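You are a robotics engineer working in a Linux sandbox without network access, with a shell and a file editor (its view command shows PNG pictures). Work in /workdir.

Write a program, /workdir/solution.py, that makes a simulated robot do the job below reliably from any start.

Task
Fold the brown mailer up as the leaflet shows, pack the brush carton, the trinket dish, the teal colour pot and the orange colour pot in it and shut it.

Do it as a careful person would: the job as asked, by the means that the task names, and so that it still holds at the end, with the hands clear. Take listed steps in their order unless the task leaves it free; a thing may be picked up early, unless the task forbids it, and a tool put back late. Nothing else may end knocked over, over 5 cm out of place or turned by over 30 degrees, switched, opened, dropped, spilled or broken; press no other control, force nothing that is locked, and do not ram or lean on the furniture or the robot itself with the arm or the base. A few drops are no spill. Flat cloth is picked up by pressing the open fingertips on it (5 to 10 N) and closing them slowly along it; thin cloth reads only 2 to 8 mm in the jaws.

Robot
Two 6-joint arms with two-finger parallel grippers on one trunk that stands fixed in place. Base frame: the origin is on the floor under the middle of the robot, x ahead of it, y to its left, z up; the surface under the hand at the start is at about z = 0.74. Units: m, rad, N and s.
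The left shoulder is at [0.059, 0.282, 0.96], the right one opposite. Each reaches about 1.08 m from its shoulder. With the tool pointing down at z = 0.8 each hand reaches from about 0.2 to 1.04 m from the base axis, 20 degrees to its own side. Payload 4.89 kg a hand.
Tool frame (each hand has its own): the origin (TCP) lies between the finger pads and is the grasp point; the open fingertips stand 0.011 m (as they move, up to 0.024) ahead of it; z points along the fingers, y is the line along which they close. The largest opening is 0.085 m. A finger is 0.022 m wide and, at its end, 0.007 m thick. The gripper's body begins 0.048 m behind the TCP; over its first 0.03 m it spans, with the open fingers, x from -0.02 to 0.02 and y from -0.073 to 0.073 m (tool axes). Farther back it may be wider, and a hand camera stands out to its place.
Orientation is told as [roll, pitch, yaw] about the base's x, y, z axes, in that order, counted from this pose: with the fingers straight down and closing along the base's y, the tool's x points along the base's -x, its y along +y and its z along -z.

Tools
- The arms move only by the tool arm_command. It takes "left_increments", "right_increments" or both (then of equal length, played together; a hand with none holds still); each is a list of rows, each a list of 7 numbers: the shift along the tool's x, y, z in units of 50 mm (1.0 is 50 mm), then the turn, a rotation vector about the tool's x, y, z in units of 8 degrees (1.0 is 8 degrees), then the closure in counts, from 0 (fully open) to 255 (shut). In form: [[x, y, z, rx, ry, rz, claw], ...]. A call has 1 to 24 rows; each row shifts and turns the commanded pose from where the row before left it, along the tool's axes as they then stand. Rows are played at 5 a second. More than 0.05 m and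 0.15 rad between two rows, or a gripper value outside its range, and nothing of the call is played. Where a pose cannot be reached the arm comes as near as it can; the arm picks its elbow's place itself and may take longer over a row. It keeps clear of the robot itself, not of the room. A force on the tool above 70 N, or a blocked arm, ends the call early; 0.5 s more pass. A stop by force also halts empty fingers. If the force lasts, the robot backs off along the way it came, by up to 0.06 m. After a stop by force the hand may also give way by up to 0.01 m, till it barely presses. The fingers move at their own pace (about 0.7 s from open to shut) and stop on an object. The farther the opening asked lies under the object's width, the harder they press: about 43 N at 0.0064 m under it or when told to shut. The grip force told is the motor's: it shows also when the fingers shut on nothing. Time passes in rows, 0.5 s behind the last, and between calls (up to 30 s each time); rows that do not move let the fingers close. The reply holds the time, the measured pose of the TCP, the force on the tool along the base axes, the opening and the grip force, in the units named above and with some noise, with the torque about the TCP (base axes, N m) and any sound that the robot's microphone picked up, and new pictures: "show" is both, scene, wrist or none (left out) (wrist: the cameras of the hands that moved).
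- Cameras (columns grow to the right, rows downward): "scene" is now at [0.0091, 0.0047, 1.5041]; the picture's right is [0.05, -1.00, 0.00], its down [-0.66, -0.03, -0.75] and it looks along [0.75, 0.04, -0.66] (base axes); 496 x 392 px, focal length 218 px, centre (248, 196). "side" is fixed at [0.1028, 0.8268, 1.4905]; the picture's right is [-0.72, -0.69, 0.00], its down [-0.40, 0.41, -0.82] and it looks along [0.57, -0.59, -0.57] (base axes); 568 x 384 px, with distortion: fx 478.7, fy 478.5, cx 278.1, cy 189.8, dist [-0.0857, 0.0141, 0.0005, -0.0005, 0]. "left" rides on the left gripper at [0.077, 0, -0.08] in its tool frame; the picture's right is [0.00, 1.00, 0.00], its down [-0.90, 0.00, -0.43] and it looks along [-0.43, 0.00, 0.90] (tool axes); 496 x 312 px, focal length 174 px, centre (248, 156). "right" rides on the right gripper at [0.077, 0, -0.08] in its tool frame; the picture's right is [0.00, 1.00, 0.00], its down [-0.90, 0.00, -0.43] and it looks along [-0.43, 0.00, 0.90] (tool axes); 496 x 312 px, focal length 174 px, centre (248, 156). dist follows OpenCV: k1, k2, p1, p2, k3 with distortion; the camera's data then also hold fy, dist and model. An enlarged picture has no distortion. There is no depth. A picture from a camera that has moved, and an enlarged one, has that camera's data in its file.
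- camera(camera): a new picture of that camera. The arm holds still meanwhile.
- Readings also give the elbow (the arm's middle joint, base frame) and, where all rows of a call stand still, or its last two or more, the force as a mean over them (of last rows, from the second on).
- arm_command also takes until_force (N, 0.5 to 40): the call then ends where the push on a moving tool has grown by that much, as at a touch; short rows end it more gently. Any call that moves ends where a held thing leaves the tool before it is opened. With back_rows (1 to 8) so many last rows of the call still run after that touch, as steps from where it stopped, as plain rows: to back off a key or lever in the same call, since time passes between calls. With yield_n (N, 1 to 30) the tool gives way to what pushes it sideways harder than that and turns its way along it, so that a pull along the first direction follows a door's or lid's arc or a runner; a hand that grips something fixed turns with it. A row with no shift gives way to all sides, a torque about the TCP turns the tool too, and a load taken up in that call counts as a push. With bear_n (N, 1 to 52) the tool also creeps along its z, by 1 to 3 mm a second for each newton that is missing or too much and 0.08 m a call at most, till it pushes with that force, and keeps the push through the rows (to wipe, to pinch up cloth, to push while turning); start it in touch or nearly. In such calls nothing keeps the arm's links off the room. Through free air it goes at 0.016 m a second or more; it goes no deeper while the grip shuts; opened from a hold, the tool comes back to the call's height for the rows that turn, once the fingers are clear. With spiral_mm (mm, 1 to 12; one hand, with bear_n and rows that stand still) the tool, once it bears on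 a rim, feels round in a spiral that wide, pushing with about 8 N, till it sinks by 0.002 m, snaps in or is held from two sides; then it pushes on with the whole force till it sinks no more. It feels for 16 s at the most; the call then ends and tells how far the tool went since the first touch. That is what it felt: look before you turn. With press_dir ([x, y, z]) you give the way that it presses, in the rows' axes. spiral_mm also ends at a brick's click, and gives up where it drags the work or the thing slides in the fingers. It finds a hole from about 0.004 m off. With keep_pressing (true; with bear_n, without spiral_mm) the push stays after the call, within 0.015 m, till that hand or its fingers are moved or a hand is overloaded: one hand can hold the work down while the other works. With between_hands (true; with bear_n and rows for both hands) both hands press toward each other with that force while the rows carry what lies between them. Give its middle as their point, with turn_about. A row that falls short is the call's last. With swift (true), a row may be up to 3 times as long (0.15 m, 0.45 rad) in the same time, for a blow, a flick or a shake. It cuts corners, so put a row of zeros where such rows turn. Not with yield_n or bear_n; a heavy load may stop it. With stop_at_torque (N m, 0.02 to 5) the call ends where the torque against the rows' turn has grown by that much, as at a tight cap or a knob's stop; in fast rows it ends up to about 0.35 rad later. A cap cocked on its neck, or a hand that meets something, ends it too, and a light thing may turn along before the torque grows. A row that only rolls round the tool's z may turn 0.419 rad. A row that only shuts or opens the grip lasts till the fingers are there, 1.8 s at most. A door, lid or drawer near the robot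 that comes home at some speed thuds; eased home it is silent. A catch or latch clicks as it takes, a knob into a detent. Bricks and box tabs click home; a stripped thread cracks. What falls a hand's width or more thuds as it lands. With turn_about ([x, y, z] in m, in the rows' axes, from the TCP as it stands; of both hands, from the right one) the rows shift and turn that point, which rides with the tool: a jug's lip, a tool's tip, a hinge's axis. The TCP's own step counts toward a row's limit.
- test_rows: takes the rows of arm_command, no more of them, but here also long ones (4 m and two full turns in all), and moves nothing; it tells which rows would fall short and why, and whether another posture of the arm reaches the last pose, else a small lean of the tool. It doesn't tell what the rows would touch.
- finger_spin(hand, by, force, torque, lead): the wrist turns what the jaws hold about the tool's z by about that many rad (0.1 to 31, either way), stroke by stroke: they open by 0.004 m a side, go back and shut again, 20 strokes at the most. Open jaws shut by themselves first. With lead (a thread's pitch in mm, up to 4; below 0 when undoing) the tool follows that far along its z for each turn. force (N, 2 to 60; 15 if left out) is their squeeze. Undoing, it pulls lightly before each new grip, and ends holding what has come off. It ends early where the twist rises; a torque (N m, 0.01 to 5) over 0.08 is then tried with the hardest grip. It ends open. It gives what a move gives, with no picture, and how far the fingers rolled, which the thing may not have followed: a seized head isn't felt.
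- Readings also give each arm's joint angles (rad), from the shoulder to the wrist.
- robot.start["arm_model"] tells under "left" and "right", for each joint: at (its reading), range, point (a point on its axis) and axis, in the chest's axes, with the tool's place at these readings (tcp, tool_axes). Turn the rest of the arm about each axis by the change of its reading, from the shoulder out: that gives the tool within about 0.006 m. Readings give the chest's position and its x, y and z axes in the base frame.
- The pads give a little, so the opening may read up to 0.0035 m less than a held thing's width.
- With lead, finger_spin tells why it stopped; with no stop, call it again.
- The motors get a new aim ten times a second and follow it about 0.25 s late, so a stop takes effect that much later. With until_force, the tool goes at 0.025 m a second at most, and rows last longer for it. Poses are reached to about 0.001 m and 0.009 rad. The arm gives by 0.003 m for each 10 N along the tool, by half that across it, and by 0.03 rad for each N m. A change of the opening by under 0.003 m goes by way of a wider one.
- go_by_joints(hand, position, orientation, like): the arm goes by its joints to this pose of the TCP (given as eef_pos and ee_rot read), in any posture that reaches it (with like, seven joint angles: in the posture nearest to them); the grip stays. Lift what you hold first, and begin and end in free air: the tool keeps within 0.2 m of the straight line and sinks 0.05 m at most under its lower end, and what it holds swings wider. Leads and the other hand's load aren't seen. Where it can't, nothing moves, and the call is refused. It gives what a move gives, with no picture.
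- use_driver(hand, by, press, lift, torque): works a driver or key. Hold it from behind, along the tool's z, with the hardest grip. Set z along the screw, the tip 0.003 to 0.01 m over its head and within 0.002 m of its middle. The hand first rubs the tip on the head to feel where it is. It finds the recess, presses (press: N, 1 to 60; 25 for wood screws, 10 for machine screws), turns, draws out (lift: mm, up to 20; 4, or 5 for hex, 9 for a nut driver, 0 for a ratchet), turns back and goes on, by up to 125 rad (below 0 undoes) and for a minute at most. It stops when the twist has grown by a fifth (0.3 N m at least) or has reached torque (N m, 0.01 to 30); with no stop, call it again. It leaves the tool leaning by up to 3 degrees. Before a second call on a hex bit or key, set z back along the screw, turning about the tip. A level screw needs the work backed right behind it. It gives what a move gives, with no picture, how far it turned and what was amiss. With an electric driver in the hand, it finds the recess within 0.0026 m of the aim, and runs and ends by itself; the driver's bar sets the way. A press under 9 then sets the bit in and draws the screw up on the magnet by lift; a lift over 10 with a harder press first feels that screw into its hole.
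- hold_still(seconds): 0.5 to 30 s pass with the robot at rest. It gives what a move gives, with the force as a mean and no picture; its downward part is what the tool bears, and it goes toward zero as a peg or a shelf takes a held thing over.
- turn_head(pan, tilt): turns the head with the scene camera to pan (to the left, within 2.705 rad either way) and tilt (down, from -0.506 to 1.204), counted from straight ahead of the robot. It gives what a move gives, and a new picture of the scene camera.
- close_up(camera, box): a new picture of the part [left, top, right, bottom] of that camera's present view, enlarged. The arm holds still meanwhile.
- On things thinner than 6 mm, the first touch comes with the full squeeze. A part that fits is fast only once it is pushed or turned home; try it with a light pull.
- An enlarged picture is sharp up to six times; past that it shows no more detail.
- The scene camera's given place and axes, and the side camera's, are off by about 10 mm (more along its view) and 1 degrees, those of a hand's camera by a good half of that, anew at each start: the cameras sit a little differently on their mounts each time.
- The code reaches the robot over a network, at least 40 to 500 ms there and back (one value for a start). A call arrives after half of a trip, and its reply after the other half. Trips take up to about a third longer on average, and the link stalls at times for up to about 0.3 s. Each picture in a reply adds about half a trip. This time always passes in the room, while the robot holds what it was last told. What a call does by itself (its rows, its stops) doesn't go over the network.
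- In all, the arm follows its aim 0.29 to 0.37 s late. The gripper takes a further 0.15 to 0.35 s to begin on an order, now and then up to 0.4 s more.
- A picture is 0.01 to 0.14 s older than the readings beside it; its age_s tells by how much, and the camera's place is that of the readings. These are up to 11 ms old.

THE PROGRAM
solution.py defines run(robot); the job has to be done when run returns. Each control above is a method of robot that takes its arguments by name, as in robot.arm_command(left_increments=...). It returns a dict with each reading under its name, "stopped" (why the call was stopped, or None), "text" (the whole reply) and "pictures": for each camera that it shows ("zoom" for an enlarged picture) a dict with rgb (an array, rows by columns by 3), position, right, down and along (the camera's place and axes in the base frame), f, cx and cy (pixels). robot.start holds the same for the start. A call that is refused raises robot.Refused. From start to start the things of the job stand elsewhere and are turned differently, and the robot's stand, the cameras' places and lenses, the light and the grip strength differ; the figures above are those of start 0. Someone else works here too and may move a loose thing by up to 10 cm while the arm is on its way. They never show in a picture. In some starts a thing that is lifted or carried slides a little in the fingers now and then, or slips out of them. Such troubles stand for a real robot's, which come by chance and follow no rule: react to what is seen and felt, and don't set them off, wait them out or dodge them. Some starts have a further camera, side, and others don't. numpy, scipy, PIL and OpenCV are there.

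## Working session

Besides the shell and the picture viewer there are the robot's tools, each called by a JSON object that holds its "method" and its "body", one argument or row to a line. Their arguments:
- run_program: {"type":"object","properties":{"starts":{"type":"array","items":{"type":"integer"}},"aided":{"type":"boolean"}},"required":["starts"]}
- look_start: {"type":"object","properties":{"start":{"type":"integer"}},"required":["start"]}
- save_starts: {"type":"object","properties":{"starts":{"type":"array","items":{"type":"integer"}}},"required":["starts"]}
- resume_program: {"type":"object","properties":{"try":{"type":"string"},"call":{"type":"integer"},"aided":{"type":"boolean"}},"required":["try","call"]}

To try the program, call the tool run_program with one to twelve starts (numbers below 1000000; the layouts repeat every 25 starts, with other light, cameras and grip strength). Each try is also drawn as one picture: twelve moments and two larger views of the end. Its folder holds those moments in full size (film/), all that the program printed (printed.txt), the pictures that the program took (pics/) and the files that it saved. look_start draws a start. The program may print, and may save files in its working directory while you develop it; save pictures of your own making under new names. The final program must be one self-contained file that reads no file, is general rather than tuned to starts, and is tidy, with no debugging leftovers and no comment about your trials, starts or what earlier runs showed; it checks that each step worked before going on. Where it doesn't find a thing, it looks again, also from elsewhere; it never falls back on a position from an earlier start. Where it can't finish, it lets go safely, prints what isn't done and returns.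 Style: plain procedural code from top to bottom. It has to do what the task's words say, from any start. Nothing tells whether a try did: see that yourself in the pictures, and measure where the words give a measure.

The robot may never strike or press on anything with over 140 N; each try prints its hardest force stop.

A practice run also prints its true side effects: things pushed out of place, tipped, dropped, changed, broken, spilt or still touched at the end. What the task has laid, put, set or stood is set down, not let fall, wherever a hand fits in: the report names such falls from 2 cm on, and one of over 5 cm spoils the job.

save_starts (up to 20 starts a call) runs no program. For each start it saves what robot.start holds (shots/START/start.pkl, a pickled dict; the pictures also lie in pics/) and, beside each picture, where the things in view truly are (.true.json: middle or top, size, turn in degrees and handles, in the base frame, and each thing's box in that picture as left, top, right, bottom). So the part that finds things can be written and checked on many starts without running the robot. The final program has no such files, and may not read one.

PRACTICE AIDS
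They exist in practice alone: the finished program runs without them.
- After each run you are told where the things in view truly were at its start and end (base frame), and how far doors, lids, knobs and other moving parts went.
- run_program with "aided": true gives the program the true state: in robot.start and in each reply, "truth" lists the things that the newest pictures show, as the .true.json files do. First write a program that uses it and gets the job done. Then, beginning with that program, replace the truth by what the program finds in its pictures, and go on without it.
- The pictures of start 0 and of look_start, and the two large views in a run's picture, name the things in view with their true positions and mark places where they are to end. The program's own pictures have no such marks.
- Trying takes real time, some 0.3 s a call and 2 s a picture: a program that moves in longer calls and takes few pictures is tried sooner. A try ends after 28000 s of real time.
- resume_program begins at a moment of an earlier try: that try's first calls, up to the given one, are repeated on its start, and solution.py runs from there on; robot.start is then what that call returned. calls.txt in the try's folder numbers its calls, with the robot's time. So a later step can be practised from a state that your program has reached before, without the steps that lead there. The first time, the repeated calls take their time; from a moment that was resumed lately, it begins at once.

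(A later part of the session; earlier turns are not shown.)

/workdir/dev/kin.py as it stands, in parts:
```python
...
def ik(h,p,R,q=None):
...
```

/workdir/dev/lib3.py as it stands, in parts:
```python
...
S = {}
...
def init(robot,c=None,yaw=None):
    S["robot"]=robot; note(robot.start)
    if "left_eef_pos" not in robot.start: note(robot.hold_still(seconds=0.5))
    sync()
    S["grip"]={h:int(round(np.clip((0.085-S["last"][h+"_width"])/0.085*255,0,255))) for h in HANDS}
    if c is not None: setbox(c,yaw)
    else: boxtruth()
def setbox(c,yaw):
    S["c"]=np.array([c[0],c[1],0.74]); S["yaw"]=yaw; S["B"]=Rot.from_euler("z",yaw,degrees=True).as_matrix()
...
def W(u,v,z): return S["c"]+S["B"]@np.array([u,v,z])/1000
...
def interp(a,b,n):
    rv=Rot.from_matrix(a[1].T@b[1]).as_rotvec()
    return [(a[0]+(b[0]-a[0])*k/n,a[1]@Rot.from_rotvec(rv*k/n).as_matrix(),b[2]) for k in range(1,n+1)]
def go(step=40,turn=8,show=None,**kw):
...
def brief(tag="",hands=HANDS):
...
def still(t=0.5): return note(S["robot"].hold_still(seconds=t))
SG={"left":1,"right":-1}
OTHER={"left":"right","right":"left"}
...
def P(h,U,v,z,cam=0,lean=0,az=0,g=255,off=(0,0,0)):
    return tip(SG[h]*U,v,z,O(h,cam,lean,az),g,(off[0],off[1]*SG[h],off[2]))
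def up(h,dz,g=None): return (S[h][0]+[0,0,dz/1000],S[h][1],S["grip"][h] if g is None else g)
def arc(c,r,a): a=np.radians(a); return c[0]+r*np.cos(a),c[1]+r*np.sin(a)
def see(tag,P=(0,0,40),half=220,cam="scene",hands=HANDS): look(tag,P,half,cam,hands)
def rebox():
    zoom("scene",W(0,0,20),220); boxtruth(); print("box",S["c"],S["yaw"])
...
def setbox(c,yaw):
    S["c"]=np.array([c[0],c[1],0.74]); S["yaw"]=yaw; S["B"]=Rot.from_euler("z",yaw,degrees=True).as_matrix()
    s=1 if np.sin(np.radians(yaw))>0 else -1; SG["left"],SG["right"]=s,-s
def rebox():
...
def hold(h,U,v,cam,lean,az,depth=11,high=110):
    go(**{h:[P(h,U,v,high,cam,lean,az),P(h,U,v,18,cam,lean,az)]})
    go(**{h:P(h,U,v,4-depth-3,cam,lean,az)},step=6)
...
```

```bash
cd /workdir; cat dev/lib3.py; ls runs dev
```

```text
import numpy as np, cv2, pickle
from scipy.spatial.transform import Rotation as Rot
np.set_printoptions(precision=1, suppress=True, linewidth=200)
R0 = np.diag([-1.0, 1.0, -1.0])
S = {}
HANDS=("left","right")
def rpy(r=0,p=0,y=0):
    return Rot.from_euler("xyz",[r,p,y],degrees=True).as_matrix()@R0
def measured(r,h):
    return (np.array(r[h+"_eef_pos"]),Rot.from_euler("xyz",r[h+"_ee_rot"]).as_matrix()@R0)
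def note(r):
    if "left_eef_pos" in r: S["last"]=r
    if "truth" in r: S["truth"]=r["truth"]
    return r
def sync(hands=HANDS):
    for h in hands:
        p,R=measured(S["last"],h); f=R.T@np.array(S["last"][h+"_wrist_force"])
        if np.linalg.norm(f)>2.5: p=p-R@(f*[0.00015,0.00015,0.0003])
        S[h]=(p,R)
def init(robot,c=None,yaw=None):
    S["robot"]=robot; note(robot.start)
    if "left_eef_pos" not in robot.start: note(robot.hold_still(seconds=0.5))
    sync()
    S["grip"]={h:int(round(np.clip((0.085-S["last"][h+"_width"])/0.085*255,0,255))) for h in HANDS}
    if c is not None: setbox(c,yaw)
    else: boxtruth()
def setbox(c,yaw):
    S["c"]=np.array([c[0],c[1],0.74]); S["yaw"]=yaw; S["B"]=Rot.from_euler("z",yaw,degrees=True).as_matrix()
def boxtruth():
    t=[t for t in S["truth"] if t["name"]=="brown mailer"][0]; setbox(t["centre"],t["yaw"])
def W(u,v,z): return S["c"]+S["B"]@np.array([u,v,z])/1000
def toB(p): return (np.array(p)-S["c"])@S["B"]*1000
def tiplen(g): return float(np.interp(g,[0,64,128,192,255],[10.8,17.5,21.5,23.5,23.9]))
def ori(spin=0,lean=0,toward=0):
    """spin: turn of the hand about the vertical from 'camera at the front'; lean: the wrist leans toward the box direction 'toward' (deg, 0=+u, 90=+v)"""
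    a=np.radians(toward); ax=S["B"]@np.array([-np.sin(a),np.cos(a),0])
    return Rot.from_rotvec(ax*np.radians(lean)).as_matrix()@rpy(0,0,S["yaw"]+90+spin)
def tip(u,v,z,R,g=255,off=(0,0,0)):
    """pose with the fingertip point (plus tool offset in mm) at the box point"""
    return (W(u,v,z)-R@(np.array(off,float)+[0,0,tiplen(g)])/1000,R,g)
def rows_for(start,poses):
    p,R=start; rows=[]
    for q,Q,g in poses:
        rows.append([*(R.T@(q-p)/0.05),*(Rot.from_matrix(R.T@Q).as_rotvec()/np.radians(8)),float(g)])
        p,R=q,Q
    return [[float(x) for x in r] for r in rows]
def interp(a,b,n):
    rv=Rot.from_matrix(a[1].T@b[1]).as_rotvec()
    return [(a[0]+(b[0]-a[0])*k/n,a[1]@Rot.from_rotvec(rv*k/n).as_matrix(),b[2]) for k in range(1,n+1)]
def go(step=40,turn=8,show=None,**kw):
    ways={h:kw.pop(h) for h in HANDS if h in kw}
    ways={h:(w if isinstance(w,list) else [w]) for h,w in ways.items()}
    m=max(len(w) for w in ways.values()); P={h:[] for h in ways}; cur={h:S[h] for h in ways}
    for k in range(m):
        n=1; goal={h:w[min(k,len(w)-1)] for h,w in ways.items()}
        for h,g in goal.items():
            n=max(n,np.linalg.norm(g[0]-cur[h][0])*1000/step,np.degrees(Rot.from_matrix(cur[h][1].T@g[1]).magnitude())/turn)
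        n=int(np.ceil(n-1e-6))
        for h,g in goal.items():
            P[h]+=interp(cur[h],g,n); cur[h]=g
    n=len(next(iter(P.values())))
    for i in range(0,n,24):
        a={h+"_increments":rows_for(S[h],P[h][i:i+24]) for h in P}
        if show and i+24>=n: a["show"]=show
        r=note(S["robot"].arm_command(**a,**kw))
        for h in P:
            e=P[h][i:i+24][-1]; S[h]=e[:2]; S["grip"][h]=e[2]
        odd=[l for l in r["text"].split("\n") if any(w in l for w in ("reach","clear","short","sound","heard","click","thud","block","crack"))]
        if odd: print("  !!",odd)
        if r["stopped"] or any("short" in l or "reach" in l for l in odd):
            if "until_force" not in kw: print("  stopped",r["stopped"])
            note(S["robot"].hold_still(seconds=0.5)); sync(P); break
    return r
def zoom(cam,P,half):
    if cam not in S.setdefault("cams",{}) or cam in HANDS: S["cams"][cam]=S["robot"].camera(camera=cam)["pictures"][cam]
    c=S["cams"][cam]
    d=np.array(P)-c["position"]; z=d@c["along"]
    u=c["cx"]+c["f"]*(d@c["right"])/z; v=c["cy"]+c["f"]*(d@c["down"])/z
    H,Wd=c["rgb"].shape[:2]; w=half/1000*c["f"]/z; h=w*H/Wd
    return note(S["robot"].close_up(camera=cam,box=[int(max(0,u-w)),int(max(0,v-h)),int(min(Wd,u+w)),int(min(H,v+h))]))
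SHORT={"front wall":"F","back wall":"B","lid":"Lid","tuck flap":"Tk"}
for s in ("left","right"):
    for k,v in {"front ear":"fe","back ear":"be","outer wall":"ow","wall top":"wt","inner wall":"iw","lid wing":"wg"}.items(): SHORT[s+" "+k]=s[0].upper()+v
def ang():
    return {SHORT[t["name"].replace("brown mailer ","")]:t["now"] for t in S.get("truth",[]) if "moves" in t and "mailer" in t["name"]}
def brief(tag="",hands=HANDS):
    r=S["last"]; s=f"{tag} t{r['time_s']}"
    for h in hands:
        p,R=measured(r,h); s+=f" {h[0].upper()}{toB(p+R[:,2]*tiplen(S['grip'][h])/1000)} f{np.array(r.get(h+'_mean force',r[h+'_wrist_force']))@S['B']}"
    s+=" "+" ".join(f"{k}={v:.0f}" for k,v in sorted(ang().items()) if abs(v)>0.5)
    for t in S.get("truth",[]):
        if t["name"]=="brown mailer":
            d=toB(t["centre"])
            if abs(d[0])+abs(d[1])>1.9 or abs(t["yaw"]-S["yaw"])>0.9 or t["tilt"]: s+=f" box{d} {t['yaw']-S['yaw']:.0f} tilt{t['tilt']}"
    print(s)
def look(tag,P=(0,0,30),half=170,cam="scene",hands=HANDS):
    zoom(cam,W(*P),half); brief(tag,hands)
def still(t=0.5): return note(S["robot"].hold_still(seconds=t))
SG={"left":1,"right":-1}
OTHER={"left":"right","right":"left"}
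def O(h,cam=0,lean=0,az=0):
    """hand orientation in the hand's mirrored box frame: azimuth 0 outward, 90 toward the lid, -90 toward the front wall"""
    s=SG[h]; d=lambda a: S["B"]@np.array([s*np.cos(np.radians(a)),np.sin(np.radians(a)),0])
    x=d(cam); z=np.array([0,0,-1.0]); R=np.stack([x,np.cross(z,x),z],1)
    return Rot.from_rotvec(np.cross([0,0,1.0],d(az))*np.radians(lean)).as_matrix()@R
def P(h,U,v,z,cam=0,lean=0,az=0,g=255,off=(0,0,0)):
    return tip(SG[h]*U,v,z,O(h,cam,lean,az),g,(off[0],off[1]*SG[h],off[2]))
def up(h,dz,g=None): return (S[h][0]+[0,0,dz/1000],S[h][1],S["grip"][h] if g is None else g)
def arc(c,r,a): a=np.radians(a); return c[0]+r*np.cos(a),c[1]+r*np.sin(a)
def see(tag,P=(0,0,40),half=220,cam="scene",hands=HANDS): look(tag,P,half,cam,hands)
def rebox():
    zoom("scene",W(0,0,20),220); boxtruth(); print("box",S["c"],S["yaw"])
PIV={"front wall":(0,-56),"back wall":(0,56),"left outer wall":(-90.8,0),"right outer wall":(90.8,0)}
def setbox(c,yaw):
    S["c"]=np.array([c[0],c[1],0.74]); S["yaw"]=yaw; S["B"]=Rot.from_euler("z",yaw,degrees=True).as_matrix()
    s=1 if np.sin(np.radians(yaw))>0 else -1; SG["left"],SG["right"]=s,-s
def rebox():
    zoom("scene",W(0,0,20),220); T={t["name"]:t for t in S["truth"]}
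    m=T["brown mailer"]; A=[(0,0)]; Bp=[m["centre"][:2]]
    for k,p in PIV.items():
        if "brown mailer "+k in T: A.append(p); Bp.append(T["brown mailer "+k]["pivot"][:2])
    A=np.array(A)/1000; Bp=np.array(Bp); a=A-A.mean(0); b=Bp-Bp.mean(0); y0=np.radians(m["yaw"])
    z=((b[:,0]+1j*b[:,1])*(a[:,0]-1j*a[:,1])).sum()+0.004*np.exp(1j*y0); y=np.angle(z)
    c=Bp.mean(0)-np.array([[np.cos(y),-np.sin(y)],[np.sin(y),np.cos(y)]])@A.mean(0)
    setbox(c,np.degrees(y)); print("box",np.round(c*1000,1),round(np.degrees(y),1))
def hold(h,U,v,cam,lean,az,depth=11,high=110):
    go(**{h:[P(h,U,v,high,cam,lean,az),P(h,U,v,18,cam,lean,az)]})
    go(**{h:P(h,U,v,4-depth-3,cam,lean,az)},step=6)
def front_wall(h):
    o=OTHER[h]
    go(**{o:P(o,15,25,110,0,25,20),h:P(h,24,-135,110,-90)})
    hold(o,15,25,0,25,20)
    def E(v,z,U=24,lean=0): return P(h,U,v,z,-90,lean,0,off=(-11,0,0))
    def A(t,r,U=24,lean=0): v,z=arc((-56,0.2),r,180-t); return E(v,z,U,lean)
    go(**{h:[E(-120,30),E(-117,6)]})
    go(**{h:[E(-116,0.2),E(-105,0.2)]},step=3); brief("pushed")
    go(**{h:[A(t,49) for t in np.arange(2.5,46,2.5)]}); see("45")
    go(**{h:[A(t,np.interp(t,[45,90],[49,42]),np.interp(t,[60,120],[24,50]),0) for t in np.arange(50,151,5)]}); still(4); see("150")
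    go(**{h:[A(t,42,50) for t in np.arange(140,70,-10)]+[E(-85,80,50)]}); see("rel")
    go(**{o:[up(o,20),P(o,250,0,200,0,10,0)]})
dev:
kin.py
lib0.py
lib1.py
lib2.py
lib3.py
mont.py
util.py

runs:
002_start0
003_start0
004_start0
005_start0
006_start0
007_start0
008_start0
009_start7
010_start7
011_start0
012_start0
```

View /workdir/start0/pics/000_scene.png

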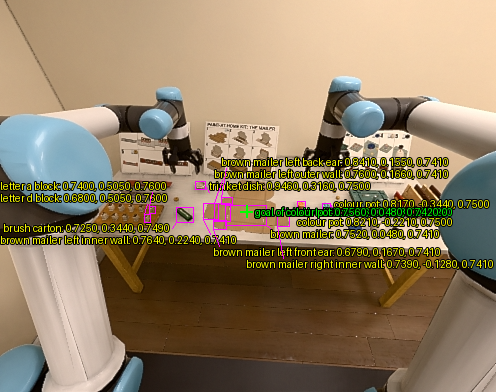

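```bash
cd /workdir; cat dev/mont.py dev/util.py dev/kin.py; ls runs/012_start0 runs/012_start0/pics; cat runs/012_start0/printed.txt; ls view shots/0 shots/0/pics
```

```text
import sys,glob,cv2,numpy as np,os
# usage: mont.py run cols scale pattern...
run=sorted(glob.glob(f'/workdir/runs/{sys.argv[1]}*'))[-1] if sys.argv[1]!='last' else sorted(glob.glob('/workdir/runs/*'))[-1]
cols=int(sys.argv[2]); sc=float(sys.argv[3]); fs=[]
for p in sys.argv[4:]: fs+=sorted(glob.glob(f'{run}/pics/{p}*.png') or glob.glob(f'{run}/{p}*.png'))
ims=[]
for f in fs:
    im=cv2.imread(f); im=cv2.resize(im,None,fx=sc,fy=sc,interpolation=cv2.INTER_AREA if sc<1 else cv2.INTER_CUBIC)
    cv2.putText(im,os.path.basename(f)[:-4],(3,14),0,0.5,(0,0,255),1); ims.append(im)
H=max(i.shape[0] for i in ims); W=max(i.shape[1] for i in ims)
ims=[cv2.copyMakeBorder(i,0,H-i.shape[0],0,W-i.shape[1],0) for i in ims]
while len(ims)%cols: ims.append(ims[0]*0)
cv2.imwrite('/workdir/view/m.png',np.vstack([np.hstack(ims[i:i+cols]) for i in range(0,len(ims),cols)]))
print(run,len(fs))
import json,cv2,numpy as np
def load(f):
    j=json.load(open(f+'.json')); p={k:(np.array(v) if isinstance(v,list) else v) for k,v in j.items()}
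    p['rgb']=cv2.imread(f+'.png')[:,:,::-1].copy(); return p
def proj(p,P):
    P=P-p['position']; d=P@p['along']
    return np.stack([p['cx']+p['f']*(P@p['right'])/d,p['cy']+p['f']*(P@p['down'])/d],-1)
import pickle,numpy as np
from scipy.spatial.transform import Rotation as Rot
M=pickle.load(open('/workdir/shots/0/start.pkl','rb'))['arm_model']
J=[0,1,3,4,5,6]
def fk(h,q):
    m=M[h]; R=np.eye(3); t=np.zeros(3); P=[];A=[]
    for k,j in enumerate(J):
        a=np.array(m['axis'][j]); a/=np.linalg.norm(a); p=np.array(m['point'][j])
        P.append(R@p+t+[0,0,.96]); A.append(R@a)
        Q=Rot.from_rotvec(a*(q[k]-m['at'][j])).as_matrix()
        t=t+R@(p-Q@p); R=R@Q
    return R@np.array(m['tcp'])+t+[0,0,.96],R@np.array(m['tool_axes']).T,np.array(P),np.array(A)
def ik(h,p,R,q=None):
    m=M[h]; q=np.array([m['at'][j] for j in J]) if q is None else q.copy()
    lo,hi=np.array([m['range'][j] for j in J]).T
    for i in range(80):
        x,Q,P,A=fk(h,q); e=np.r_[p-x,0.25*Rot.from_matrix(R@Q.T).as_rotvec()]
        if np.linalg.norm(e)<1e-4: break
        Jm=np.vstack([np.cross(A,x-P).T,0.25*A.T])
        d=np.linalg.solve(Jm.T@Jm+1e-4*np.eye(6),Jm.T@e)
        q=np.clip(q+d*min(1,0.3/np.abs(d).max()),lo,hi)
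    return q,np.linalg.norm(e)
if __name__=='__main__':
    R0=np.diag([-1.,1,-1])
    for z in (0.764,0.9):
      for pitch in (20,0,-20,-40):
        out=[]
        for y in (-0.1,0,0.1,0.2,0.3,0.4):
            q=None;best=None
            for x in np.arange(0.6,1.2,0.01):
                q,e=ik('left',np.array([x,y,z]),Rot.from_euler('y',pitch,degrees=True).as_matrix()@R0,q)
                if e<5e-4: best=round(x,2)
                elif best: break
            out.append(float(best or 0))
        print(z,pitch,out)
runs/012_start0:
calls.txt
film
film.png
pics
printed.txt
solution.py

runs/012_start0/pics:
000_left.json
000_left.png
000_right.json
000_right.png
000_scene.json
000_scene.png
000_side.json
000_side.png
001_scene.json
001_scene.png
002_zoom.json
002_zoom.png
011_zoom.json
011_zoom.png
015_zoom.json
015_zoom.png
018_zoom.json
018_zoom.png
020_zoom.json
020_zoom.png
024_zoom.json
024_zoom.png
030_zoom.json
030_zoom.png
034_zoom.json
034_zoom.png
035_zoom.json
035_zoom.png
box [751.9  48.2] -93.9
pushed t11.0 L[-15.6  26.5   6. ] f[-1.1 -4.4 30.8] R[  24.3 -119.2    1.2] f[ 0.6 -6.5  0.3]  box[0.1 2.1 1. ] -0 tilt0
45 t15.4 L[-15.6  26.7   5.9] f[-1.  -4.3 31.2] R[  24.  -105.2   36.4] f[ 1.6 -7.6  3.8] F=41 box[0.1 2.1 1. ] -0 tilt0
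150 t26.2 L[-15.6  26.9   5.9] f[-0.2 -3.5 31. ] R[ 50.4 -31.   21.5] f[-0.1 -0.1  0.1] F=20 box[0.1 2.1 1. ] -0 tilt0
rel t29.0 L[-15.6  27.    5.9] f[-0.6 -2.7 30.6] R[ 50.1 -96.5  81.3] f[ 0.1 -0.2 -0.1] F=20 box[0.1 2.1 1. ] -0 tilt0
box [753.   48.8] -93.9
width 0.0002
pinched t37.4 L[-248.9   -1.4  200. ] f[ 0. -0.  0.] R[ 40.9 -56.2  23.3] f[-0.2  0.   0.1] F=20
turned t52.2 L[277.2 -48.6 199.9] f[-0.5 -0.2 -0.1] R[ 40.4 -55.7  23.6] f[-0.1 -0.3  0.3] F=20 box[ 29. -33.   1.] -184 tilt0
let go t55.5 L[277.3 -48.5 199.9] f[-0.6 -0.1  0.4] R[ 40.7 -56.7 125.3] f[ 1.2 -0.3 -0.9] F=20 box[ 29. -33.   1.] -184 tilt0
box [753.   48.8] -93.9
shots/0:
pics
start.pkl

shots/0/pics:
000_left.json
000_left.png
000_left.true.json
000_right.json
000_right.png
000_right.true.json
000_scene.json
000_scene.png
000_scene.true.json
000_side.json
000_side.png
000_side.true.json

view:
m.png
ortho0.png
ortho1.png
```

View /workdir/shots/0/pics/000_side.png

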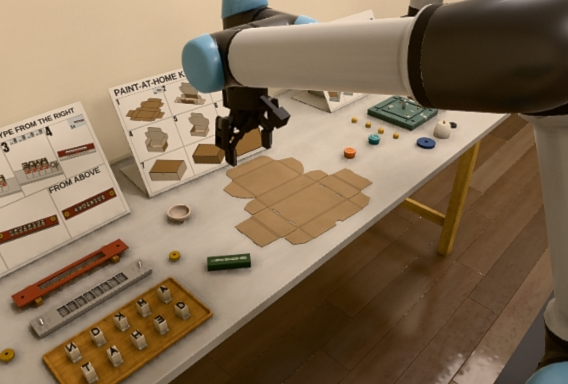

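```bash
cd /workdir; tail -25 runs/012_start0/solution.py; cat >> dev/lib3.py <<'EOF'
def front_wall(h):
    o=OTHER[h]
    go(**{o:P(o,15,25,110,0,25,20),h:P(h,24,-135,110,-90)})
    hold(o,15,25,0,25,20)
    def E(v,z,U=24,lean=0): return P(h,U,v,z,-90,lean,-90,off=(-11,0,0))
    def A(t,r,U=24,lean=0): v,z=arc((-56,-0.3),r,180-t); return E(v,z,U,lean)
    go(**{h:[E(-120,30),E(-117,6)]})
    go(**{h:[E(-116,-0.3),E(-105,-0.3)]},step=3); brief("pushed")
    go(**{h:[A(t,49) for t in np.arange(2.5,46,2.5)]}); see("45")
    go(**{h:[E(-105,42),E(-125,35),E(-120,10,24,20)]}); see("let")
    go(**{h:[E(-108,9,24,20)]+[A(t,np.interp(t,[15,50],[50,42]),np.interp(t,[40,110],[24,50]),np.interp(t,[40,80],[20,0])) for t in np.arange(15,151,7.5)]}); still(3); see("150")
    go(**{h:[A(t,42,50) for t in np.arange(140,70,-15)]+[E(-85,80,50)]}); see("rel")
    go(**{o:[up(o,20),P(o,250,0,200,0,10,0)]})
EOF
cat dev/lib3.py - > solution.py <<'EOF'
def run(robot):
    init(robot); rebox(); h="right"
    front_wall(h); rebox()
    go(right=[P(h,0,-58,100,0,g=150),P(h,0,-58,14,0,g=150)])
    go(right=P(h,0,-58,12,0)); still(1); print("width",S["last"]["right_width"]); see("pinched")
    go(right=P(h,0,-58,52,0,5,-90)); see("lifted"); robot.camera(camera="side")
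    c0=S["c"][:2].copy(); y0=S["yaw"]; c1=np.array([0.72,0.03]); poses=[]; sg=SG[h]
    p0=W(0,-58,0)
    for k in range(1,25):
        y=y0+(90-y0)*k/24; setbox(c0+(c1-c0)*k/24,y); SG[h]=sg; poses.append(P(h,0,-58,52,0,5,-90))
    go(right=poses); see("turned"); robot.camera(camera="side")
    go(right=P(h,0,-58,12,0),step=10); go(right=P(h,0,-58,14,0,g=150)); go(right=up(h,100)); see("let go"); rebox()
EOF
```

```text
    go(**{o:P(o,15,25,110,0,25,20),h:P(h,24,-135,110,-90)})
    hold(o,15,25,0,25,20)
    def E(v,z,U=24,lean=0): return P(h,U,v,z,-90,lean,0,off=(-11,0,0))
    def A(t,r,U=24,lean=0): v,z=arc((-56,0.2),r,180-t); return E(v,z,U,lean)
    go(**{h:[E(-120,30),E(-117,6)]})
    go(**{h:[E(-116,0.2),E(-105,0.2)]},step=3); brief("pushed")
    go(**{h:[A(t,49) for t in np.arange(2.5,46,2.5)]}); see("45")
    go(**{h:[A(t,np.interp(t,[45,90],[49,42]),np.interp(t,[60,120],[24,50]),0) for t in np.arange(50,151,5)]}); still(4); see("150")
    go(**{h:[A(t,42,50) for t in np.arange(140,70,-10)]+[E(-85,80,50)]}); see("rel")
    go(**{o:[up(o,20),P(o,250,0,200,0,10,0)]})
def run(robot):
    init(robot); rebox()
    L,R="left","right"
    front_wall(R); rebox()
    # pinch the front wall and turn
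    c0=S["c"].copy(); y0=S["yaw"]
    go(right=[P(R,40,-57,90,0,g=150),P(R,40,-57,25,0,g=150)])
    go(right=[(S[R][0],S[R][1],255)]); print("width",S["last"]["right_width"]); see("pinched")
    p,Q=S[R]; rel=(S["B"].T@(p-c0),S["B"].T@Q)
    def at(cx,cy,yaw):
        B=Rot.from_euler("z",yaw,degrees=True).as_matrix(); c=np.array([cx,cy,0.74])-B@[0,0.05,0]
        return (c+B@rel[0],B@rel[1],255)
    way=[at(0.69,0.04,y0)]+[at(0.69,0.04,y) for y in np.linspace(y0,-270,25)[1:]]+[at(0.67,0.02,-270)]
    go(right=way,step=20,turn=6); setbox([0.72,0.02],90); see("turned")
    go(right=[(S[R][0],S[R][1],150)]); go(right=up(R,100)); see("let go"); rebox()
```

{"method": "run_program", "body": {
  "starts": [0],
  "aided": true
}}

```text
start 0: the program ran to its end; ended at 55 s after 36 calls; force stops 0; side effects: none; picture: runs/013_start0/film.png
truly, at the start (base frame, m): brown mailer middle [0.752, 0.048, 0.741], turned -94.0 degrees; brush carton middle [0.725, 0.344, 0.749], turned -128.0 degrees; brown mailer inside top [0.756, 0.048, 0.742], turned -94.0 degrees; trinket dish middle [0.946, 0.316, 0.75], turned -110.0 degrees; colour pot middle [0.817, -0.344, 0.75], turned -179.0 degrees; colour pot middle [0.821, -0.221, 0.75], turned -159.0 degrees; brown mailer left inner wall middle [0.764, 0.224, 0.741], turned to 0.0 degrees (shut 90.0, open 0.0); brown mailer left wall top middle [0.762, 0.195, 0.741], turned to 0.0 degrees (shut 90.0, open 0.0); brown mailer left front ear middle [0.679, 0.167, 0.741], turned to -0.0 degrees (shut 90.0, open 0.0); brown mailer left outer wall middle [0.76, 0.166, 0.741], turned to -0.0 degrees (shut 90.0, open 0.0); brass thumb nut middle [0.83, 0.415, 0.746], turned -90.0 degrees; brown mailer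 left back ear middle [0.841, 0.155, 0.741], turned to 0.0 degrees (shut 90.0, open 0.0); letter d block middle [0.68, 0.505, 0.76], turned 94.0 degrees; letter a block middle [0.74, 0.505, 0.76], turned -85.0 degrees; brown mailer right inner wall middle [0.739, -0.128, 0.741], turned to 0.0 degrees (shut 90.0, open 0.0); brown mailer right wall top middle [0.741, -0.099, 0.741], turned to 0.0 degrees (shut 90.0, open 0.0)
truly, at the end (base frame, m): brown mailer middle [0.733, 0.041, 0.741], turned 15.0 degrees; brush carton middle [0.717, 0.349, 0.749], turned -141.0 degrees; brown mailer inside top [0.732, 0.045, 0.742], turned 15.0 degrees; trinket dish middle [0.946, 0.316, 0.75], turned -110.0 degrees; colour pot middle [0.817, -0.344, 0.75], turned -179.0 degrees; colour pot middle [0.821, -0.221, 0.75], turned -159.0 degrees; brown mailer front wall middle [0.748, -0.018, 0.767], turned to 78.2 degrees (shut 90.0, open 0.0); brown mailer left front ear middle [0.64, -0.05, 0.765], turned to -8.3 degrees (shut 90.0, open 0.0); brown mailer right front ear middle [0.858, 0.007, 0.765], turned to -8.3 degrees (shut 90.0, open 0.0); brown mailer left outer wall middle [0.619, 0.012, 0.741], turned to -0.0 degrees (shut 90.0, open 0.0); brown mailer right outer wall middle [0.847, 0.071, 0.741], turned to 0.1 degrees (shut 90.0, open 0.0); brown mailer back wall middle [0.712, 0.122, 0.741], turned to -0.0 degrees (shut 90.0, open 0.0); brown mailer right lid wing middle [0.79, 0.229, 0.741], turned to 0.0 degrees (shut 90.0, open 0.0); brown mailer left wall top middle [0.59, 0.004, 0.741], turned to -0.0 degrees (shut 90.0, open 0.0); brown mailer right wall top middle [0.875, 0.078, 0.741], turned to -0.0 degrees (shut 90.0, open 0.0); brown mailer tuck flap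 middle [0.671, 0.277, 0.742], turned to 0.1 degrees (shut 90.0, open 0.0)
truly, parts that move: brown mailer left inner wall turns from 90 (shut) to 0 (open) degrees: 0 at the start, 0 to 0 on the way, -0 at the end; brown mailer left wall top turns from 90 (shut) to 0 (open) degrees: 0 at the start, 0 to 0 on the way, -0 at the end; brown mailer left front ear turns from 90 (shut) to 0 (open) degrees: -0 at the start, -22.9 to -0 on the way, -8.3 at the end; brown mailer left outer wall turns from 90 (shut) to 0 (open) degrees: -0 at the start, -0 to 0.3 on the way, -0 at the end; brown mailer left back ear turns from 90 (shut) to 0 (open) degrees: 0 at the start, 0 to 0 on the way, 0 at the end; brown mailer right inner wall turns from 90 (shut) to 0 (open) degrees: 0 at the start, 0 to 0 on the way, -0 at the end; brown mailer right wall top turns from 90 (shut) to 0 (open) degrees: 0 at the start, 0 to 0 on the way, -0 at the end; brown mailer back wall turns from 90 (shut) to 0 (open) degrees: -0 at the start, -0 to 0.8 on the way, -0 at the end
box [751.9  48.2] -93.9
pushed t12.0 L[-15.7  26.2   5.7] f[ 0.1 -6.1 31.8] R[  24.3 -119.5    0.2] f[-0.  -8.3  2.6] 
45 t16.4 L[-15.8  26.7   5.7] f[-1.2 -3.5 30.8] R[  24.4 -105.6   36.2] f[ 1.9 -9.1  5.4] F=42 box[0.1 2.1 1. ] -0 tilt0
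let t18.4 L[-15.6  26.8   5.6] f[-1.  -4.3 31.7] R[  24.1 -131.     7.2] f[ 0.7  0.2 -0.6] F=16 box[0.1 2.1 1. ] -0 tilt0
150 t27.2 L[-15.5  27.1   5.7] f[-0.8 -2.6 30.7] R[ 50.  -31.4  23.2] f[ 1.1 -4.   4.7] F=147 Lfe=-23 Rfe=-23 box[0.1 2.1 1. ] -0 tilt0
rel t29.6 L[-15.5  27.2   5.6] f[-1.1 -2.6 30.6] R[ 50.4 -95.8  81.3] f[0.1 0.  0.4] F=84 Lfe=-8 Rfe=-8 box[0.1 2.1 1. ] -0 tilt0
box [753.   48.4] -93.8
width 0.002
pinched t40.9 L[-249.7   -0.   199.4] f[ 0.1 -0.1 -0.1] R[  0.2 -58.3  12.5] f[ 0.   0.1 -0.2] F=90 Lfe=-8 Rfe=-8 box[-0.5 -2.   1. ] -0 tilt0
lifted t42.1 L[-249.7   -0.   199.3] f[ 0.3 -0.1 -0.3] R[ -0.4 -59.3  52.3] f[-0.2 -0.   0. ] F=77 Lfe=-8 Rfe=-8 box[-0.4 -3.  34. ] -0 tilt8
  !! ['right hand out of reach, approached as far as the arm can: row 15 (row 15: joint 6 at its end (1 is at the shoulder); short by 0.005 m and 0.122 rad)']
  stopped None
turned t47.6 L[267.5 -49.4 199.4] f[0.  0.  0.3] R[-47.7 -27.8  52.4] f[ 0.1  0.1 -0.2] B=1 F=77 Lfe=-8 Rfe=-8 box[  7. -14.  33.] -76 tilt8
  !! ['right hand out of reach, approached as far as the arm can: row 1 (row 1: joint 6 at its end (1 is at the shoulder); short by 0.007 m and 0.122 rad)']
  stopped None
  !! ['right hand out of reach, approached as far as the arm can: row 1 (row 1: joint 6 at its end (1 is at the shoulder); short by 0.006 m and 0.122 rad)']
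  stopped None
let go t54.7 L[267.5 -49.4 199.4] f[ 0.6 -0.3 -0.3] R[-47.  -28.  153.6] f[ 1.3 -0.7 -0.3] F=78 Lfe=-8 Rfe=-8 box[ 11. -13.   1.] -75 tilt0
box [733.   41.2] 14.6
```

```bash
cd /workdir
cut -c1-110 runs/013_start0/calls.txt | sed -n 15,30p
cat > dev/reach.py <<'EOF'
from kin import *
R0=np.diag([-1.,1,-1])
def O(cam,lean,az,s=1):
    d=lambda a: np.array([np.sin(np.radians(a)),s*np.cos(np.radians(a)),0])
    x=d(cam); z=np.array([0,0,-1.0]); R=np.stack([x,np.cross(z,x),z],1)
    return Rot.from_rotvec(np.cross([0,0,1.0],d(az))*np.radians(lean)).as_matrix()@R
for cam,lean,az in [(180,55,0),(160,55,-20),(-90,55,0),(0,55,0)]:
    for y in (0.05,0.13,0.2):
        q=None;best=None
        for x in np.arange(0.6,1.2,0.01):
            if q is None:
                for k in np.linspace(0,1,10):
                    q,e=ik('left',np.array([x,y,0.76]),O(-90+k*((cam+90+180)%360-180),lean*k,az),q)
            q,e=ik('left',np.array([x,y,0.76]),O(cam,lean,az),q)
            if e<5e-4: best=round(x,2); qb=q
            elif best: break
        print(cam,lean,az,y,best,np.round(np.degrees(qb)))
EOF
cd dev; python3 reach.py
```

```text
15 29.6 s arm_command
16 29.9 s close_up
17 32.5 s arm_command
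18 32.7 s close_up
19 37.4 s arm_command
20 39.2 s arm_command
21 40.9 s hold_still
22 41.0 s close_up
23 42.1 s arm_command
24 42.3 s close_up
25 42.5 s camera
26 46.5 s arm_command
27 47.6 s hold_still
28 47.8 s close_up
29 48.1 s camera
30 49.2 s arm_command
180 55 0 0.05 0.96 [  2.  87.  16. 106.  35.  94.]
180 55 0 0.13 0.98 [-3. 92.  3. 92. 35. 85.]
180 55 0 0.2 0.98 [-7. 88. 11. 89. 36. 78.]
160 55 -20 0.05 1.01 [  3.  91.  13. 134.  41. 127.]
160 55 -20 0.13 1.03 [ -2.  92.  11. 127.  39. 120.]
160 55 -20 0.2 1.04 [ -6.  91.  11. 121.  37. 113.]
-90 55 0 0.05 0.96 [  2.  87.  16. 106.  35.   4.]
-90 55 0 0.13 0.98 [-3. 92.  3. 92. 35. -5.]
-90 55 0 0.2 0.98 [ -7.  88.  11.  89.  36. -12.]
0 55 0 0.05 0.96 [  2.  87.  16. 106.  35. -86.]
0 55 0 0.13 0.98 [ -3.  92.   3.  92.  35. -95.]
0 55 0 0.2 0.98 [  -7.   88.   11.   89.   36. -102.]
```

```bash
cd /workdir; cat >> dev/lib3.py <<'EOF'
def back_wall(h):
    o=OTHER[h]
    def T(a,g=255):
        r=np.radians(a); return P(o,0,267-325*np.cos(r)+12*np.sin(r),325*np.sin(r)+12*np.cos(r),0,a,90,g)
    def K(t,r=116,U=116,dz=0): v,z=arc((56,11),r,t); return P(h,U,v,z+dz,180,55,0)
    go(**{o:[T(a) for a in (7,14,21,28)],h:[P(h,240,60,150,-90,10,0),P(h,220,172,110,-135,35,0),P(h,200,178,70,180,55,0),P(h,160,178,25,180,55,0)]}); see("front up",(0,100,40))
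    go(**{h:[P(h,145,178,12,180,55,0),P(h,116,178,12,180,55,0)]},step=15)
    go(**{o:[T(a) for a in (21,14,7)]+[P(o,0,-58,12,0,7,90)]},step=20); see("lowered",(0,100,40)); S["robot"].camera(camera="side")
    go(**{o:P(o,0,-58,12,0,7,90,170)}); go(**{o:[P(o,0,-56,75,0,0,0,170),P(o,10,0,70,-90,10,-45)]}); see("released",(0,100,40))
    go(**{o:P(o,10,0,-5,-90,10,-45)},step=8); see("held",(0,100,40))
    go(**{h:[K(t,np.interp(t,[0,60],[122,116]),np.interp(t,[0,30],[116,100])) for t in np.arange(5,91,5)]}); see("90",(0,60,80)); S["robot"].camera(camera="side")
    go(**{h:[K(t,116,100) for t in (70,50,35)]})
    go(**{o:[up(o,90),P(o,140,-10,90,0,30,0)]}); hold(o,140,-10,0,30,0,9,60); see("rehold",(0,60,80))
    go(**{h:[K(t,116,100) for t in np.arange(45,147,7.2)]}); still(3); see("150",(0,0,60)); S["robot"].camera(camera="side")
    go(**{h:[K(t,116,100) for t in np.arange(135,59,-15)]+[K(60,116,200)]}); see("rel",(0,60,80))
EOF
cat dev/lib3.py - > solution.py <<'EOF'
def run(robot):
    init(robot,(0.753,0.0484),-93.8); h="right"
    go(right=[P(h,0,-58,100,0,g=150),P(h,0,-58,14,0,g=150)])
    go(right=P(h,0,-58,12,0)); still(0.5); print("width",S["last"]["right_width"])
    setbox((0.70,0.03),-90); go(right=P(h,0,-58,12,0),step=15); see("moved")
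    back_wall("left"); rebox()
EOF
```

```text
(no output)
```

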